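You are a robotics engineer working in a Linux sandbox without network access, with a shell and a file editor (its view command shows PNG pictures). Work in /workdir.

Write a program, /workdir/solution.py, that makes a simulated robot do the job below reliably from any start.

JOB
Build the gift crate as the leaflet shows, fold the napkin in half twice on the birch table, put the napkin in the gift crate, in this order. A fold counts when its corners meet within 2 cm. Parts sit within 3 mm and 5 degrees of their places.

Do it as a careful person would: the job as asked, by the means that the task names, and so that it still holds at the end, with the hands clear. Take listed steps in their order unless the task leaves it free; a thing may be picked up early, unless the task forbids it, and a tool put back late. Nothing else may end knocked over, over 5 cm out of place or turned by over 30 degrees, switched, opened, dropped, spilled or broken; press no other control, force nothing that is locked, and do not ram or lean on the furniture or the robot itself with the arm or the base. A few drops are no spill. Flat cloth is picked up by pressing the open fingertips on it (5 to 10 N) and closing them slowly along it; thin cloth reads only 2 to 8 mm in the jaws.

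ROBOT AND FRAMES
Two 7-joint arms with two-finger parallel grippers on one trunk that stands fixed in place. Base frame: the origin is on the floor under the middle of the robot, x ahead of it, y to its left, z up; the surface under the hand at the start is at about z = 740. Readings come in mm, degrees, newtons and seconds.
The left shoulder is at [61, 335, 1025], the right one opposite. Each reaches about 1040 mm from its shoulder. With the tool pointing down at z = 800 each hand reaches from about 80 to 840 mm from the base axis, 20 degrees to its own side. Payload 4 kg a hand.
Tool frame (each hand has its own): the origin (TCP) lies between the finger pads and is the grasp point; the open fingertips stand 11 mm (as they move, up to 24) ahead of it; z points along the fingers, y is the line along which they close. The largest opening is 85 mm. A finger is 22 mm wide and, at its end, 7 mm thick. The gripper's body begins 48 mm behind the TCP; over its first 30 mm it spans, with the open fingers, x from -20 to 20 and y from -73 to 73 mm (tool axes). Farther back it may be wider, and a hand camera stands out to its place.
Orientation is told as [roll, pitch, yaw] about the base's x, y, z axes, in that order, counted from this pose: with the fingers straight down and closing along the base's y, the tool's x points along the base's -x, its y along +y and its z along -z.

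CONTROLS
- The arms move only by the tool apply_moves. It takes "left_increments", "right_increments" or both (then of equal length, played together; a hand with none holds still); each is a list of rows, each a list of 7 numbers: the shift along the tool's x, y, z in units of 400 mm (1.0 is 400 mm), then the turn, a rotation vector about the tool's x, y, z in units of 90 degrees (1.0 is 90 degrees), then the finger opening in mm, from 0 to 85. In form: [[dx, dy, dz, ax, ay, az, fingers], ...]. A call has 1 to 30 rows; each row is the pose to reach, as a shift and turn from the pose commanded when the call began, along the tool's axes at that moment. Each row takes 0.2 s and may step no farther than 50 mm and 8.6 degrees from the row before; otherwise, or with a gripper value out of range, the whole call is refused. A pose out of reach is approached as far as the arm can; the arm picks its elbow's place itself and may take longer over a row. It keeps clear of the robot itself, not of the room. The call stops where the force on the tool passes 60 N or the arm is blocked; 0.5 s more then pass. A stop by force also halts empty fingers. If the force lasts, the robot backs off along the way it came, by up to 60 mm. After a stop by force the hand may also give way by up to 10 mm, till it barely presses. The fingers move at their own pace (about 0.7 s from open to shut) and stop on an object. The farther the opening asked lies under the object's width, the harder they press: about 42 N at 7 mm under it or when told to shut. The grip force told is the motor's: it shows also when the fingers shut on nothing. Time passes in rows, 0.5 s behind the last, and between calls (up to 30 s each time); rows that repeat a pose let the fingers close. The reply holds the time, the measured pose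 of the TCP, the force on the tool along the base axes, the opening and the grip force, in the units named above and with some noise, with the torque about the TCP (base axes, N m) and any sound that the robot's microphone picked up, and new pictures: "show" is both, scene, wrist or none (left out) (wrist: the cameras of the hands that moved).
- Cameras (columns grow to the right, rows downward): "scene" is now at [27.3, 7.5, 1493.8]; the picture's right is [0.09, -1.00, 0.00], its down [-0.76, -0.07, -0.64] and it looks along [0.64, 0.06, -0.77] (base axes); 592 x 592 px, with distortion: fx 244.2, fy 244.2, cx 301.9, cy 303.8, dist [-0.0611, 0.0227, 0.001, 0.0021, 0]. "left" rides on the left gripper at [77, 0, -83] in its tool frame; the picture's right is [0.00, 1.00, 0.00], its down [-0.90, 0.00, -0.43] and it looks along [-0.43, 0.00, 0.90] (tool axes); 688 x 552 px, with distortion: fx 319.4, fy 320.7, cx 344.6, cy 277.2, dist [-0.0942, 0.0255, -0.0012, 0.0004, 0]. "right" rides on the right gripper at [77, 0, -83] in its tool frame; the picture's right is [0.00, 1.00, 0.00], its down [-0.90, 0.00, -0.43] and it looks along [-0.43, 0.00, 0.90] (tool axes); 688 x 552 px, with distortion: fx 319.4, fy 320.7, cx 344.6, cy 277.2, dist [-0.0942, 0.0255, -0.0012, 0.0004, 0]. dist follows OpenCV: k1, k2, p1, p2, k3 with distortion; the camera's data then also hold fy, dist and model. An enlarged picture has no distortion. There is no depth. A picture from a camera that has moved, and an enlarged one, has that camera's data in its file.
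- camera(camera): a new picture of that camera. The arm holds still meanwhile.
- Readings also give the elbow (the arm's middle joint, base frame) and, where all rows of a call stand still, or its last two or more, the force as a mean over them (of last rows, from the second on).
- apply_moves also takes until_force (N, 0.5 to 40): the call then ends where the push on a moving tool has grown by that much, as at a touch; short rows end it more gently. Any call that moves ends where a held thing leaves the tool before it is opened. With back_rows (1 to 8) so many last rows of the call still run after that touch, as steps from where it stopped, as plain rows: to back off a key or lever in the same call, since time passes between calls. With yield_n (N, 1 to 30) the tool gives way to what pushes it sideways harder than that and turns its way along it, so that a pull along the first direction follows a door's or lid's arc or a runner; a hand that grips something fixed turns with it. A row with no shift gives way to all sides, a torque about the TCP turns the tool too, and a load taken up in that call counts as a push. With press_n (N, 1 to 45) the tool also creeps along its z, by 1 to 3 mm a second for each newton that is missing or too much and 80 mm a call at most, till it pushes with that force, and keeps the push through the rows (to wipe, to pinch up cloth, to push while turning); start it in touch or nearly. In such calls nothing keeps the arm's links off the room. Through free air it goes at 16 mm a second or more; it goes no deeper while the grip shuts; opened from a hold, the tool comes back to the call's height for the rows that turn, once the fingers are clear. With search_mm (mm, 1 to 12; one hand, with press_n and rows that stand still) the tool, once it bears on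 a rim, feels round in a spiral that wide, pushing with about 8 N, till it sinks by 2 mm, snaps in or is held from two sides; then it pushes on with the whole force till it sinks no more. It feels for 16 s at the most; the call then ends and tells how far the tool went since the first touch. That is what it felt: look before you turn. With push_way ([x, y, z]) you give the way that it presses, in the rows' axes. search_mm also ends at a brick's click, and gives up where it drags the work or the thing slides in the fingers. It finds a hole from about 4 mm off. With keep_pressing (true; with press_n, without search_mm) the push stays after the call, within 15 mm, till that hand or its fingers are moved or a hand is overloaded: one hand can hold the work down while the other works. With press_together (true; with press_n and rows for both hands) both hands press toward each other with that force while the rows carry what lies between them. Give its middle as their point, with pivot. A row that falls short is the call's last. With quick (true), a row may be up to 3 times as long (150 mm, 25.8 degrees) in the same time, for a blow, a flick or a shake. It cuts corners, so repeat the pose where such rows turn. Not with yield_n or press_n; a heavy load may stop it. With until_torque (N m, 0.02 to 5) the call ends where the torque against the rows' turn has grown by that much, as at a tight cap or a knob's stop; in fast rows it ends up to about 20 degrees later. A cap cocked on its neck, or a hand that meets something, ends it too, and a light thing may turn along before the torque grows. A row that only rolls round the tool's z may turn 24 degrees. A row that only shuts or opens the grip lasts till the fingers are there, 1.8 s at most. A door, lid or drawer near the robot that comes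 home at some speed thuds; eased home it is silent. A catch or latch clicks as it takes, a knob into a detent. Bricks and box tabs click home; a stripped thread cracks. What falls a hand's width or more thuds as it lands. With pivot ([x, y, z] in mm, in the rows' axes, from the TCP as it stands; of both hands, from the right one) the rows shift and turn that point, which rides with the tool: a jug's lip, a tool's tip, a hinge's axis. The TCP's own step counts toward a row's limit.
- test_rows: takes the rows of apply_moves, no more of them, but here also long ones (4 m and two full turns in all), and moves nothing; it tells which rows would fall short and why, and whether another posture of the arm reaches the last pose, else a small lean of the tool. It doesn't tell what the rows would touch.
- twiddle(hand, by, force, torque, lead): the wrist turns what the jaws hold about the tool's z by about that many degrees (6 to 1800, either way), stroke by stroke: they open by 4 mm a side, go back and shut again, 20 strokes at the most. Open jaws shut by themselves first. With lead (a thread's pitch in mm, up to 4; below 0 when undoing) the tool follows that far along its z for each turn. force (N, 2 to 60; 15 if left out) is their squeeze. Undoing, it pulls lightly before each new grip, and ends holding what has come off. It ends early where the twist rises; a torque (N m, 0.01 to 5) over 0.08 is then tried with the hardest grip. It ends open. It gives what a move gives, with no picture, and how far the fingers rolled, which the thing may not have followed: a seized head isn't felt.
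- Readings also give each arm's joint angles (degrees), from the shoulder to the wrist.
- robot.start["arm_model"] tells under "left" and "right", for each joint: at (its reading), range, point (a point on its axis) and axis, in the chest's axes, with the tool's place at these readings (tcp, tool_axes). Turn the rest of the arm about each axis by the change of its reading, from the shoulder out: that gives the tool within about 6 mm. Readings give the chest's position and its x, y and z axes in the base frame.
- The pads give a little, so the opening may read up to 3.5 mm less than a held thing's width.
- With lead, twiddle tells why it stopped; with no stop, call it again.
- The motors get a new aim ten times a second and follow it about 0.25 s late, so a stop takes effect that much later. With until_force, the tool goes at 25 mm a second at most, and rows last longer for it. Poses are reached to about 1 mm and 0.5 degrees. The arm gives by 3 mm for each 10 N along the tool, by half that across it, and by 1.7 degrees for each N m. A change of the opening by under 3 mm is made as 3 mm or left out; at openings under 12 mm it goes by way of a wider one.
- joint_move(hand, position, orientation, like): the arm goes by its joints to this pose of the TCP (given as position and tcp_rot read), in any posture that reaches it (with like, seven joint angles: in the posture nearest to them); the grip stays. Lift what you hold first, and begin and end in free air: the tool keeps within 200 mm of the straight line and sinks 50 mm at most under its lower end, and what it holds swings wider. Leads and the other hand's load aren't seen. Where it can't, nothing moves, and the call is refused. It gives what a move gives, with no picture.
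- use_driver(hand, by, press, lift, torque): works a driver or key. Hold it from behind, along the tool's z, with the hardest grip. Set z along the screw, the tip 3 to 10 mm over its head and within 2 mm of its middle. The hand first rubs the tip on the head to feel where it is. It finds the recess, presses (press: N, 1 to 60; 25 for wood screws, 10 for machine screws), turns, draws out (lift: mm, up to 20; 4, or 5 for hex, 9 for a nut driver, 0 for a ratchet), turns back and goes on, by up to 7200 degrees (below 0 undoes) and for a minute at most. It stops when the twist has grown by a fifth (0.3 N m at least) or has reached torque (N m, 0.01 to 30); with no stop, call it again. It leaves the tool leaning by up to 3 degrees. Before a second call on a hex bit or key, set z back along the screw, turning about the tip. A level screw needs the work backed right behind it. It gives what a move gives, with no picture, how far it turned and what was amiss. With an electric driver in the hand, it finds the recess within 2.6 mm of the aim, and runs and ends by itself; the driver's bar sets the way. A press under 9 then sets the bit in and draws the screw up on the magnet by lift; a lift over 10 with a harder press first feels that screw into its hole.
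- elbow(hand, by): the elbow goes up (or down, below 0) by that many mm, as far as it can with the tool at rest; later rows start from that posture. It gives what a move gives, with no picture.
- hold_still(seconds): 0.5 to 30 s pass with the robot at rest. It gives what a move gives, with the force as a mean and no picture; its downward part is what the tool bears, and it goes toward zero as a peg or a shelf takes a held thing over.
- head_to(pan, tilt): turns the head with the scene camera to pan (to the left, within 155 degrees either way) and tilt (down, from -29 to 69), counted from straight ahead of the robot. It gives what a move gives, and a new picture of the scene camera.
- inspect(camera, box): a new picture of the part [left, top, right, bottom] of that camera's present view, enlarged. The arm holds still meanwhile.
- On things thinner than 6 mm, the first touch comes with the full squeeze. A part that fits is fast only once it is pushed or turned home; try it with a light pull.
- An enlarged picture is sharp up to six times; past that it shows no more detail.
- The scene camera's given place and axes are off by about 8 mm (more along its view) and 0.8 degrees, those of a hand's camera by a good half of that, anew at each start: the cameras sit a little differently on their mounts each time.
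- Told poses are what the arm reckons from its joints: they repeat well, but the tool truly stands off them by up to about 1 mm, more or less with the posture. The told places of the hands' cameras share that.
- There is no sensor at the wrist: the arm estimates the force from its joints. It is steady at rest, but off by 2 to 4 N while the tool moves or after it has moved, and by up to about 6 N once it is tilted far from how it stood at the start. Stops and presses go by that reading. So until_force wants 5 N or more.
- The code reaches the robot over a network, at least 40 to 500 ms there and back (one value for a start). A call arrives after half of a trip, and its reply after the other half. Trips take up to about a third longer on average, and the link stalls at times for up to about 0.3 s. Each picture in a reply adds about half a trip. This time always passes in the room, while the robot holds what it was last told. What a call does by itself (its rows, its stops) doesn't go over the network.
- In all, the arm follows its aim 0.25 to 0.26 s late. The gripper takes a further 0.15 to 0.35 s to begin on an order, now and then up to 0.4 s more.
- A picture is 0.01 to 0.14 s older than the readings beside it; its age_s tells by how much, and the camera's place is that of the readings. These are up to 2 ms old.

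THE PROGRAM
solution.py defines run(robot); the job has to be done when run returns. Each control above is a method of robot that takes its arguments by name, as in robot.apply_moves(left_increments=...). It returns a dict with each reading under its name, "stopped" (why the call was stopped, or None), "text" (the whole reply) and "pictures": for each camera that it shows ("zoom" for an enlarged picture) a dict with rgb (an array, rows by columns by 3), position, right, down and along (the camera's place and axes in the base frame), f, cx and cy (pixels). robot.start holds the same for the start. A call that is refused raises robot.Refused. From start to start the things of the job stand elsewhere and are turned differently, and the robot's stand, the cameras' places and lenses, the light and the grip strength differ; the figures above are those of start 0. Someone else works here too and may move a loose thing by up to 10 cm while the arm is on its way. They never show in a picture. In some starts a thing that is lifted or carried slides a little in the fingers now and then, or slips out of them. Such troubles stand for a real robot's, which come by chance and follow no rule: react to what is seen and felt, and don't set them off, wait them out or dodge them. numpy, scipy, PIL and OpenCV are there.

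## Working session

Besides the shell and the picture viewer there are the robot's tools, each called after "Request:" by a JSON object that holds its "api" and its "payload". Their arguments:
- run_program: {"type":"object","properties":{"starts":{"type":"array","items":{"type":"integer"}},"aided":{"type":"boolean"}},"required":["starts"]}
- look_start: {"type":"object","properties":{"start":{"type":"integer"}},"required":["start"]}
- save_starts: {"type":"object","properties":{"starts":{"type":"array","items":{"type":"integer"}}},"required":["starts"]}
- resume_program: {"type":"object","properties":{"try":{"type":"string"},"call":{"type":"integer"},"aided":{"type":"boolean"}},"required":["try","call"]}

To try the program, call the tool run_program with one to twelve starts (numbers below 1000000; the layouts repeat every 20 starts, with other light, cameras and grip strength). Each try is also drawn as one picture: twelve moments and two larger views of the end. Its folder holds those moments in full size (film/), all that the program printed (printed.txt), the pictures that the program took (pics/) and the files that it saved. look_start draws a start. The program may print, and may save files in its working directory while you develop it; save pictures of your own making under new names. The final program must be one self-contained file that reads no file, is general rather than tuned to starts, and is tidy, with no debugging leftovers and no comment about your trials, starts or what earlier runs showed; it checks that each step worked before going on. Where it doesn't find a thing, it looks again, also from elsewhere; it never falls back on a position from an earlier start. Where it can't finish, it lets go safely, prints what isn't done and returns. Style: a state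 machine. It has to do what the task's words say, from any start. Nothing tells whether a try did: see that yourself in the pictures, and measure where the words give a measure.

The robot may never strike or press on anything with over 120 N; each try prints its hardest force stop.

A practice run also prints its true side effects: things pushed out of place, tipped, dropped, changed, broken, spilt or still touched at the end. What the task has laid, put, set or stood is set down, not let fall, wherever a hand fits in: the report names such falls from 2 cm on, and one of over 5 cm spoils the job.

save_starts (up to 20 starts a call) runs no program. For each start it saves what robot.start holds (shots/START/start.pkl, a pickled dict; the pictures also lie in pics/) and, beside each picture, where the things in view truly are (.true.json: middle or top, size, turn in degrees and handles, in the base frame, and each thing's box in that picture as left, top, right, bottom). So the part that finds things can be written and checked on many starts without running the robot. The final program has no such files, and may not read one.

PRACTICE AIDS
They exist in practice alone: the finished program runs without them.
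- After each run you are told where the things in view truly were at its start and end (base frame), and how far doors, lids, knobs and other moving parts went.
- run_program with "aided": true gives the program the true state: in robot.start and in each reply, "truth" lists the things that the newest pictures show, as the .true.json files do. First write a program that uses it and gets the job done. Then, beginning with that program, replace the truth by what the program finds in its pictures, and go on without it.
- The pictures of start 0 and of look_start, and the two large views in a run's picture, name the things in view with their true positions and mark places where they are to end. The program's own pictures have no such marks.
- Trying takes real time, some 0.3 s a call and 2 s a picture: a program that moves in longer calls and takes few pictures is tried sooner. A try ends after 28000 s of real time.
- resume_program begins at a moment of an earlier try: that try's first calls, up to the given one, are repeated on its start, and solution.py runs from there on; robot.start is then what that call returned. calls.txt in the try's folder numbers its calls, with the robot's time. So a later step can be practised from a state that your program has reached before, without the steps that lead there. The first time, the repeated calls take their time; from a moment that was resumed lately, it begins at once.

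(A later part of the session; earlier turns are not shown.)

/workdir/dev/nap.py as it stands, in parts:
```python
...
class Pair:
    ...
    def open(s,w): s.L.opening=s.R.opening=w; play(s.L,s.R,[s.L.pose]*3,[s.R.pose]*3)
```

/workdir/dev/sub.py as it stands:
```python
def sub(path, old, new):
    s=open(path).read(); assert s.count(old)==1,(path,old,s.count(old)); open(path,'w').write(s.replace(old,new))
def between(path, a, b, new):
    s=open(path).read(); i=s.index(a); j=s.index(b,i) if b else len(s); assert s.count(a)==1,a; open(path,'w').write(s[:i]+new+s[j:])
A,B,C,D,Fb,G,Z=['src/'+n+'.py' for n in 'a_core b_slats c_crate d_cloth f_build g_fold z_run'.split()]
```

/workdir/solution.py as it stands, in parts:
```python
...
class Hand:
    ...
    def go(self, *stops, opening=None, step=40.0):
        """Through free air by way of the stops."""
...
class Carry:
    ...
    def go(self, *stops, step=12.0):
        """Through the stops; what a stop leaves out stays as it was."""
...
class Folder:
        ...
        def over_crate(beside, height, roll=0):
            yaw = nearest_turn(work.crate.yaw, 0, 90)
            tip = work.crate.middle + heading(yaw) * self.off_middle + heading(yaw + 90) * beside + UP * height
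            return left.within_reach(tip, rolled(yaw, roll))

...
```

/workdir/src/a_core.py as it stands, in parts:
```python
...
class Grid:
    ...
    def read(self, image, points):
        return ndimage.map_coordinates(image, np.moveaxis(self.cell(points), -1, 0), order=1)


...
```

View /workdir/v/b.png

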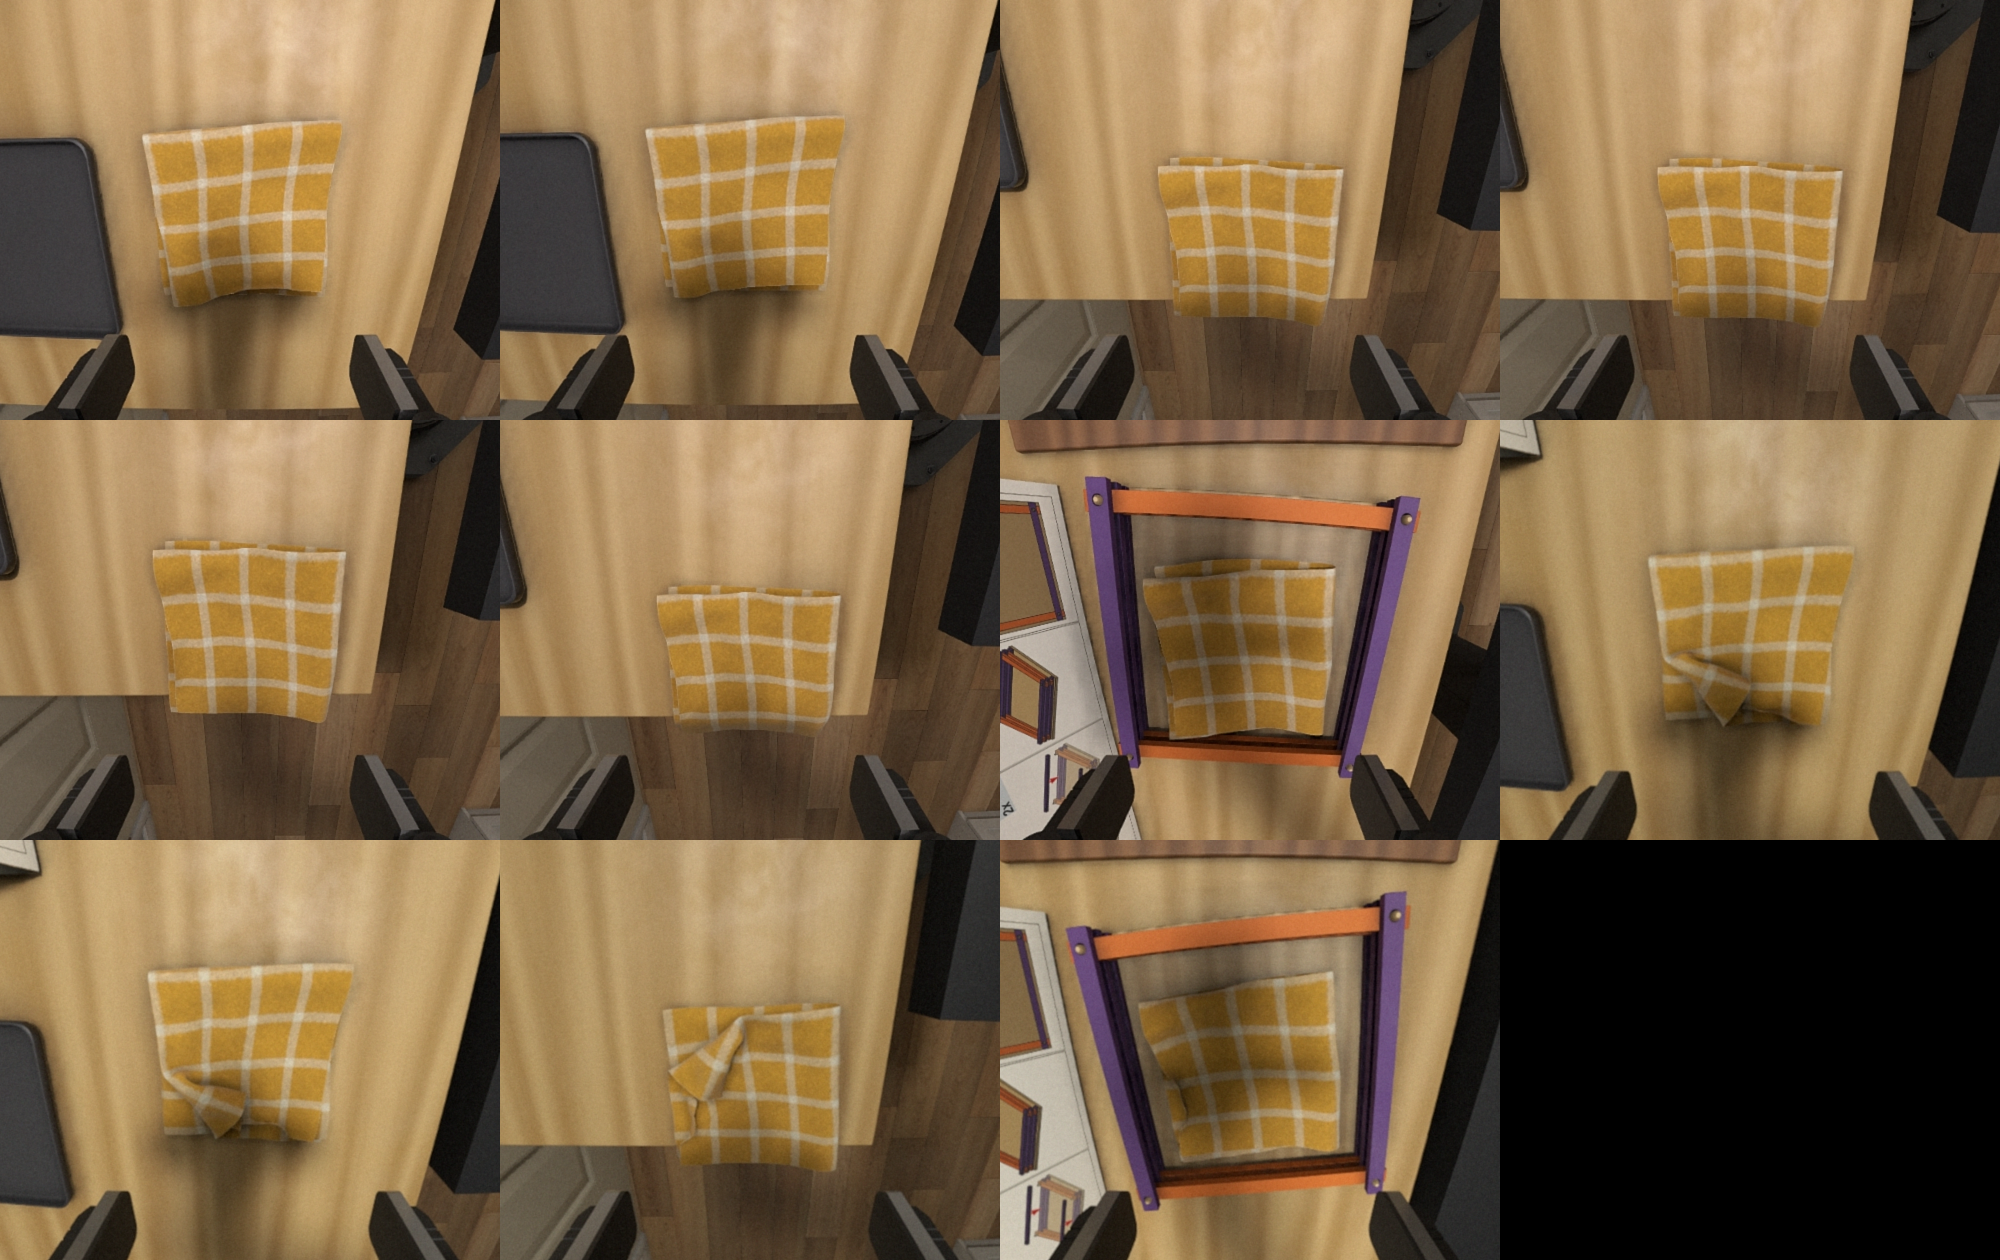

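```bash
cd /workdir && python3 - <<'F'
import glob,re,numpy as np
X=[]
for pat in ('136','138','140','143','146'):
  for f in sorted(glob.glob(f'runs/{pat}_*/log.txt')):
    L=open(f).read()
    m=re.search(r'END T(\[\[.*?\]\])',L)
    if not m or '\nIN ' not in L: continue
    C=np.array(eval(m.group(1)),float)
    mm=re.findall(r'\nIN .*\[([^\]]*)\] (\S+)',L)[-1]; mid=np.array([float(x) for x in mm[0].split()]); yaw=(float(mm[1])+45)%90-45
    a=np.radians(yaw); R=np.array([[np.cos(a),-np.sin(a),0],[np.sin(a),np.cos(a),0],[0,0,1]])
    C=(C-mid)@R
    oh=float(re.findall(r'\noverhang (\S+)',L)[-1])
    inc=re.search(r'in crate (\S+) (\S+) (\S+) (\S+)',L).groups()
    X.append((oh,C[:,1].max(),C[:,0].max(),float(inc[3])))
    print(f[5:17],'oh %.0f'%oh,'y',C[:,1].round(),'x',C[:,0].round(),'z',C[:,2].round(),'size %.0f %.0f'%(float(inc[2]),float(inc[3])))
X=np.array(X); print(X.mean(0),X.std(0),np.polyfit(X[:,0],X[:,1],1),np.corrcoef(X[:,0],X[:,1])[0,1])
F
grep -n "^SLAT_\|^PEG_\|^BASE_\|^CRATE" src/*.py; tail -25 runs/147_start2011/calls.txt | head -5; sed -n '/^5[0-9][0-9] /p' runs/147_start2011/calls.txt | tail -45 | cut -c1-60 | tr '\n' ';'
```

```text
136_start287 oh 22 y [94. 91. 83. 94.] x [74. 80. 74. 69.] z [3. 3. 9. 2.] size 112 151
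136_start294 oh 21 y [92. 93. 93. 88.] x [74. 80. 69. 70.] z [1. 2. 2. 0.] size 152 148
136_start299 oh 22 y [93. 92. 84. 93.] x [69. 82. 76. 63.] z [1. 2. 7. 1.] size 120 148
136_start300 oh 21 y [90. 83. 85. 90.] x [82. 87. 75. 81.] z [ 3.  4. 11.  2.] size 150 149
136_start302 oh 22 y [98. 96. 92. 95.] x [71. 79. 70. 67.] z [2. 3. 7. 1.] size 140 151
136_start303 oh 23 y [95. 93. 90. 94.] x [71. 81. 69. 68.] z [2. 2. 6. 1.] size 144 148
138_start316 oh 23 y [93. 89. 85. 92.] x [79. 85. 71. 68.] z [ 1.  2.  6. -0.] size 134 148
138_start317 oh 23 y [95. 85. 82. 93.] x [70. 84. 79. 66.] z [3. 1. 3. 1.] size 143 154
138_start319 oh 23 y [91. 89. 88. 90.] x [67. 81. 74. 67.] z [2. 1. 4. 1.] size 134 150
138_start320 oh 25 y [91. 89. 88. 96.] x [73. 84. 74. 60.] z [1. 3. 7. 1.] size 132 151
138_start321 oh 25 y [93. 88. 88. 89.] x [76. 83. 76. 72.] z [2. 3. 8. 1.] size 146 150
138_start323 oh 23 y [90. 90. 92. 94.] x [73. 82. 76. 69.] z [2. 3. 6. 1.] size 132 152
138_start332 oh 22 y [91. 90. 89. 89.] x [77. 81. 72. 73.] z [1. 2. 6. 0.] size 151 149
138_start333 oh 23 y [97. 88. 88. 94.] x [72. 83. 73. 68.] z [2. 3. 4. 1.] size 150 154
138_start335 oh 18 y [89. 86. 86. 89.] x [79. 83. 73. 74.] z [2. 3. 8. 1.] size 151 149
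140_start362 oh 19 y [93. 89. 82. 90.] x [78. 79. 75. 74.] z [2. 3. 6. 1.] size 145 149
140_start363 oh 26 y [94. 89. 86. 91.] x [76. 82. 71. 70.] z [12. 11. 10.  3.] size 144 151
140_start364 oh 20 y [90. 88. 87. 95.] x [81. 81. 70. 68.] z [6. 7. 6. 2.] size 150 149
140_start365 oh 28 y [94. 88. 86. 93.] x [79. 81. 70. 73.] z [2. 3. 7. 1.] size 150 144
140_start366 oh 26 y [91. 85. 84. 91.] x [76. 82. 76. 67.] z [0. 1. 3. 0.] size 147 153
140_start367 oh 20 y [86. 85. 85. 89.] x [76. 78. 72. 68.] z [1. 2. 5. 1.] size 150 148
140_start368 oh 26 y [87. 85. 85. 90.] x [83. 85. 77. 81.] z [1. 2. 8. 1.] size 150 149
140_start369 oh 25 y [86. 85. 85. 88.] x [84. 83. 75. 79.] z [2. 3. 4. 1.] size 151 149
140_start370 oh 24 y [87. 84. 83. 86.] x [82. 82. 74. 77.] z [2. 3. 8. 1.] size 142 151
140_start376 oh 23 y [92. 84. 85. 91.] x [84. 84. 75. 81.] z [6. 6. 8. 4.] size 140 152
140_start378 oh 19 y [98. 93. 84. 98.] x [71. 75. 68. 74.] z [2. 3. 6. 2.] size 150 151
143_start403 oh 26 y [89. 91. 87. 93.] x [82. 83. 69. 74.] z [ 3.  4. 12.  1.] size 151 145
143_start404 oh 26 y [88. 85. 84. 86.] x [83. 82. 71. 76.] z [4. 5. 5. 1.] size 150 146
143_start405 oh 27 y [95. 87. 85. 91.] x [77. 77. 66. 70.] z [3. 4. 7. 1.] size 126 148
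143_start408 oh 18 y [83. 80. 78. 89.] x [82. 84. 78. 81.] z [ 2.  2. 10.  1.] size 149 150
143_start409 oh 21 y [94. 90. 86. 91.] x [75. 83. 74. 71.] z [5. 6. 7. 4.] size 152 149
143_start410 oh 27 y [94. 86. 83. 90.] x [76. 81. 73. 71.] z [ 2.  3. 10.  1.] size 150 146
143_start416 oh 26 y [85. 85. 82. 85.] x [88. 81. 73. 78.] z [2. 3. 8. 1.] size 150 148
143_start421 oh 18 y [92. 86. 82. 91.] x [83. 83. 77. 79.] z [2. 4. 5. 1.] size 139 148
143_start426 oh 21 y [88. 87. 85. 89.] x [87. 85. 69. 77.] z [ 3.  4. 11.  1.] size 151 148
143_start435 oh 22 y [92. 89. 83. 92.] x [76. 82. 75. 72.] z [2. 2. 9. 1.] size 152 147
143_start439 oh 21 y [94. 90. 85. 91.] x [81. 83. 76. 76.] z [2. 3. 4. 1.] size 149 146
146_start445 oh 19 y [89. 81. 82. 90.] x [85. 84. 72. 78.] z [2. 3. 5. 1.] size 149 151
146_start450 oh 26 y [94. 90. 87. 93.] x [76. 79. 70. 71.] z [3. 3. 8. 1.] size 139 144
146_start451 oh 27 y [95. 86. 83. 95.] x [76. 79. 71. 66.] z [1. 3. 7. 1.] size 127 161
146_start459 oh 24 y [88. 82. 82. 83.] x [87. 84. 69. 82.] z [2. 3. 7. 1.] size 119 144
146_start462 oh 20 y [114. 113. 106. 113.] x [73. 77. 70. 65.] z [-10. -10.  -3. -10.] size 128 148
146_start466 oh 18 y [81. 79. 79. 81.] x [82. 82. 70. 78.] z [2. 3. 7. 1.] size 123 148
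[ 22.74060446  92.62676261  82.2322191  149.12093023] [2.8463959  4.68361294 2.75572265 2.98177083] [5.87414084e-02 9.12909475e+01] 0.03569921471537131
src/b_slats.py:5:SLAT_LENGTH, SLAT_WIDTH, SLAT_HEIGHT = 235.0, 14.0, 9.0
src/c_crate.py:5:BASE_SIDE, BASE_HEIGHT = 236.0, 11.0
src/c_crate.py:6:PEG_RADIUS, PEG_HEIGHT, PEG_TIP_RADIUS, PEG_TAPER = 2.8, 49.0, 1.4, 4.0
src/f_build.py:5:SLAT_OPENING = 26.0     # the open fingers fit between two slats in a row
583 1049.8 s apply_moves
584 1050.9 s apply_moves
585 1052.9 s apply_moves
586 1053.9 s apply_moves
587 1055.5 s apply_moves
555 1000.0 s apply_moves;556 1000.2 s camera;557 1003.9 s apply_moves;558 1004.2 s camera;559 1005.7 s apply_moves;560 1008.3 s apply_moves;561 1014.5 s apply_moves;562 1016.4 s apply_moves;563 1017.4 s apply_moves;564 1019.0 s apply_moves;565 1019.2 s camera;566 1022.7 s apply_moves;567 1022.9 s camera;568 1025.0 s apply_moves;569 1026.9 s apply_moves;570 1030.3 s apply_moves;571 1031.9 s apply_moves;572 1034.6 s apply_moves;573 1035.6 s apply_moves;574 1039.1 s apply_moves;575 1040.9 s apply_moves;576 1041.2 s camera;577 1042.4 s apply_moves;578 1043.3 s apply_moves;579 1043.6 s camera;580 1045.5 s apply_moves;581 1045.7 s camera;582 1047.2 s apply_moves;583 1049.8 s apply_moves;584 1050.9 s apply_moves;585 1052.9 s apply_moves;586 1053.9 s apply_moves;587 1055.5 s apply_moves;588 1055.7 s camera;589 1059.4 s apply_moves;590 1059.8 s camera;591 1061.9 s apply_moves;592 1063.9 s apply_moves;593 1067.2 s apply_moves;594 1069.2 s apply_moves;595 1072.3 s apply_moves;596 1075.8 s apply_moves;597 1077.6 s apply_moves;598 1081.1 s apply_moves;599 1084.1 s apply_moves;
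```

```bash
cd /workdir; cmp solution.py keep/clean_147.py && echo same; grep -n "def lay_in_crate" -A75 src/g_fold.py
```

```text
same
500:    def lay_in_crate(self):
501-        """Hangs the quarter into the crate, with its crease on the right, and lays it down toward the left."""
502-        work, left, start = self.work, self.left, self.left.tip
503-
504-        def over_crate(beside, height, roll=0):
505-            yaw = nearest_turn(work.crate.yaw, 0, 90)
506-            tip = work.crate.middle + heading(yaw) * self.off_middle + heading(yaw + 90) * beside + UP * height
507-            return left.within_reach(tip, rolled(yaw, roll))
508-
509-        left.go(*(left.within_reach(start + [0, -back, up], rolled(0, roll))
510-                  for back, up, roll in ((4, 25, 45), (45, 100, 30), (100, 185, 0))), step=13)
511-        dbg('hang', left.width, tc(work.robot))
512-        left.go(over_crate(160, 195), step=20)
513-        grid = Grid(work.crate.middle - 260, work.crate.middle + 260, work.crate.middle[2], 2.5)
514-        seen, fit = find_crate(left.look(), grid, len(LEAFLET), work.crate.yaw)
515-        dbg('refind', seen.middle - work.crate.middle, seen.yaw - work.crate.yaw, fit)
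516-        if fit > 0.5 and dist(seen.middle, work.crate.middle) > 12:
517-            work.crate = seen
518-        left.go(over_crate(-105, 195), step=20)
519-        dbg('hang', left.width, tc(work.robot))
520-        left.go(*(over_crate(*stop) for stop in ((-105, 170, 0), (-68, 138, 4), (-30, 100, 8), (10, 62, 11),
521-                                                 (44, 28, 15), (58, 9, 15))), step=12)
522-        dbg('down', left.width, tc(work.robot))
523-        left.grip(20)
524-        left.go(over_crate(64, 19, 15), over_crate(64, 90, 15), step=8)
525-        dbg('IN', tc(work.robot), work.crate.middle, work.crate.yaw)
526-        return self.check_crate
527-
528-    def check_crate(self):
529-        """The napkin has to lie flat between the walls, and these as they were built."""
530-        work = self.work
531-        view = self.look_at(work.crate.middle, 90, 200)
532-        dbg('cam', view.picture['position'])
533-        grid = Grid(work.crate.middle - 150, work.crate.middle + 150, work.crate.middle[2] + 5, 1.0)
534-        cloth = Cloth(view, grid, work.crate.covers(grid.points, -18))
535-        dbg('END', tl())
536-        dbg('in crate', cloth.area, cloth.count, cloth.size(cloth.ahead), cloth.size(cloth.aside))
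537-        if not cloth.found:
538-            return self.take_stock
539-        work.progress = "the napkin is in the crate"
540-        if cloth.folds != 2:
541-            raise Trouble("the napkin has not stayed flat and folded")
542-        if not all(slat_sits(view, work.crate.place_of(step)) for step in range(-4, 0)):
543-            raise Trouble("a slat has not stayed in its place")
544-        return None
545-
546-    # -- states: after a mishap
547-
548-    def take_stock(self):
549-        """Looks for the napkin, and goes on from the shape in which it lies."""
550-        cloth = self.survey(self.from_edge(240, self.lane + 30, 0), 370)
551-        if not cloth.found:
552-            return self.check_crate
553-        if not self.tray or self.tray.gap_to(cloth.middle) < 0:
554-            self.bundle = cloth.middle
555-            return self.draw_out
556-        self.lies_at, self.folds = cloth.middle, cloth.folds if cloth.folds <= self.folds else 0
557-        return (self.spread_near, self.pinch_half, self.slide_to_edge)[self.folds]
558-
559-    def recover(self):
560-        """After a stopped move: draws what is still held clear of the table's edges, and lets go."""
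561-        work = self.work
562-        dbg(st(self.left)); dbg(st(self.right))
563-        dbg('int', [[l for l in h.reply['text'].split('\n') if 'row' in l] for h in self.hands], [h.look().width for h in self.hands])
564-        holding = [hand for hand in self.hands if hand.holds]
565-        if holding and self.tray:
566-            held = np.mean([hand.tip for hand in holding], 0)
567-            if held[0] < self.near_edge + 80 or held[1] > self.left_edge - 80:
568-                for hand in self.hands:
569-                    if not hand.holds:
570-                        work.reset_arm(hand)
571-                stops = (self.from_edge(60, self.fold_lane, max(25.0, held[2] - work.table_z)),
572-                         self.from_edge(120, self.fold_lane, 25), self.from_edge(280, self.fold_lane, 10))
573-                go_together(holding, [[hand.within_reach(hand.tip + stop - held, hand.axes) for hand in holding]
574-                                      for stop in stops], 15)
575-        work.let_go_safely()
```

```bash
cd /workdir; python3 - <<'F'
exec(open('dev/sub.py').read())
sub(G, "left.go(over_crate(-105, 195), step=20)", "left.go(over_crate(-110, 195), step=20)")
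sub(G, """((-105, 170, 0), (-68, 138, 4), (-30, 100, 8), (10, 62, 11),
                                                 (44, 28, 15), (58, 9, 15))), step=12)""",
"""((-110, 170, 0), (-73, 138, 4), (-35, 100, 8), (5, 62, 11),
                                                 (39, 28, 15), (53, 9, 15))), step=12)""")
sub(G, "left.go(over_crate(64, 19, 15), over_crate(64, 90, 15), step=8)", "left.go(over_crate(59, 19, 15), over_crate(59, 90, 15), step=8)")
F
python3 dev/strip.py; diff solution.py keep/clean_147.py; python3 -c "import ast;ast.parse(open('solution.py').read())"; cp solution.py keep/clean_148.py; cp -r src keep/src_148
```

```text
unused local find_stand fit
attrs never read []
consts once ['INTER_LINEAR', 'BORDER_REPLICATE', 'MORPH_ELLIPSE', 'MORPH_CLOSE', 'RETR_EXTERNAL', 'CHAIN_APPROX_NONE', 'CC_STAT_AREA']
undefined set()
2077 lines; longest [118, 118, 118, 118, 118, 119, 119, 119, 119, 120, 120, 120]
1900,1902c1900,1902
<         left.go(over_crate(-110, 195), step=20)
<         left.go(*(over_crate(*stop) for stop in ((-110, 170, 0), (-73, 138, 4), (-35, 100, 8), (5, 62, 11),
<                                                  (39, 28, 15), (53, 9, 15))), step=12)
---
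>         left.go(over_crate(-105, 195), step=20)
>         left.go(*(over_crate(*stop) for stop in ((-105, 170, 0), (-68, 138, 4), (-30, 100, 8), (10, 62, 11),
>                                                  (44, 28, 15), (58, 9, 15))), step=12)
1904c1904
<         left.go(over_crate(59, 19, 15), over_crate(59, 90, 15), step=8)
---
>         left.go(over_crate(64, 19, 15), over_crate(64, 90, 15), step=8)
```

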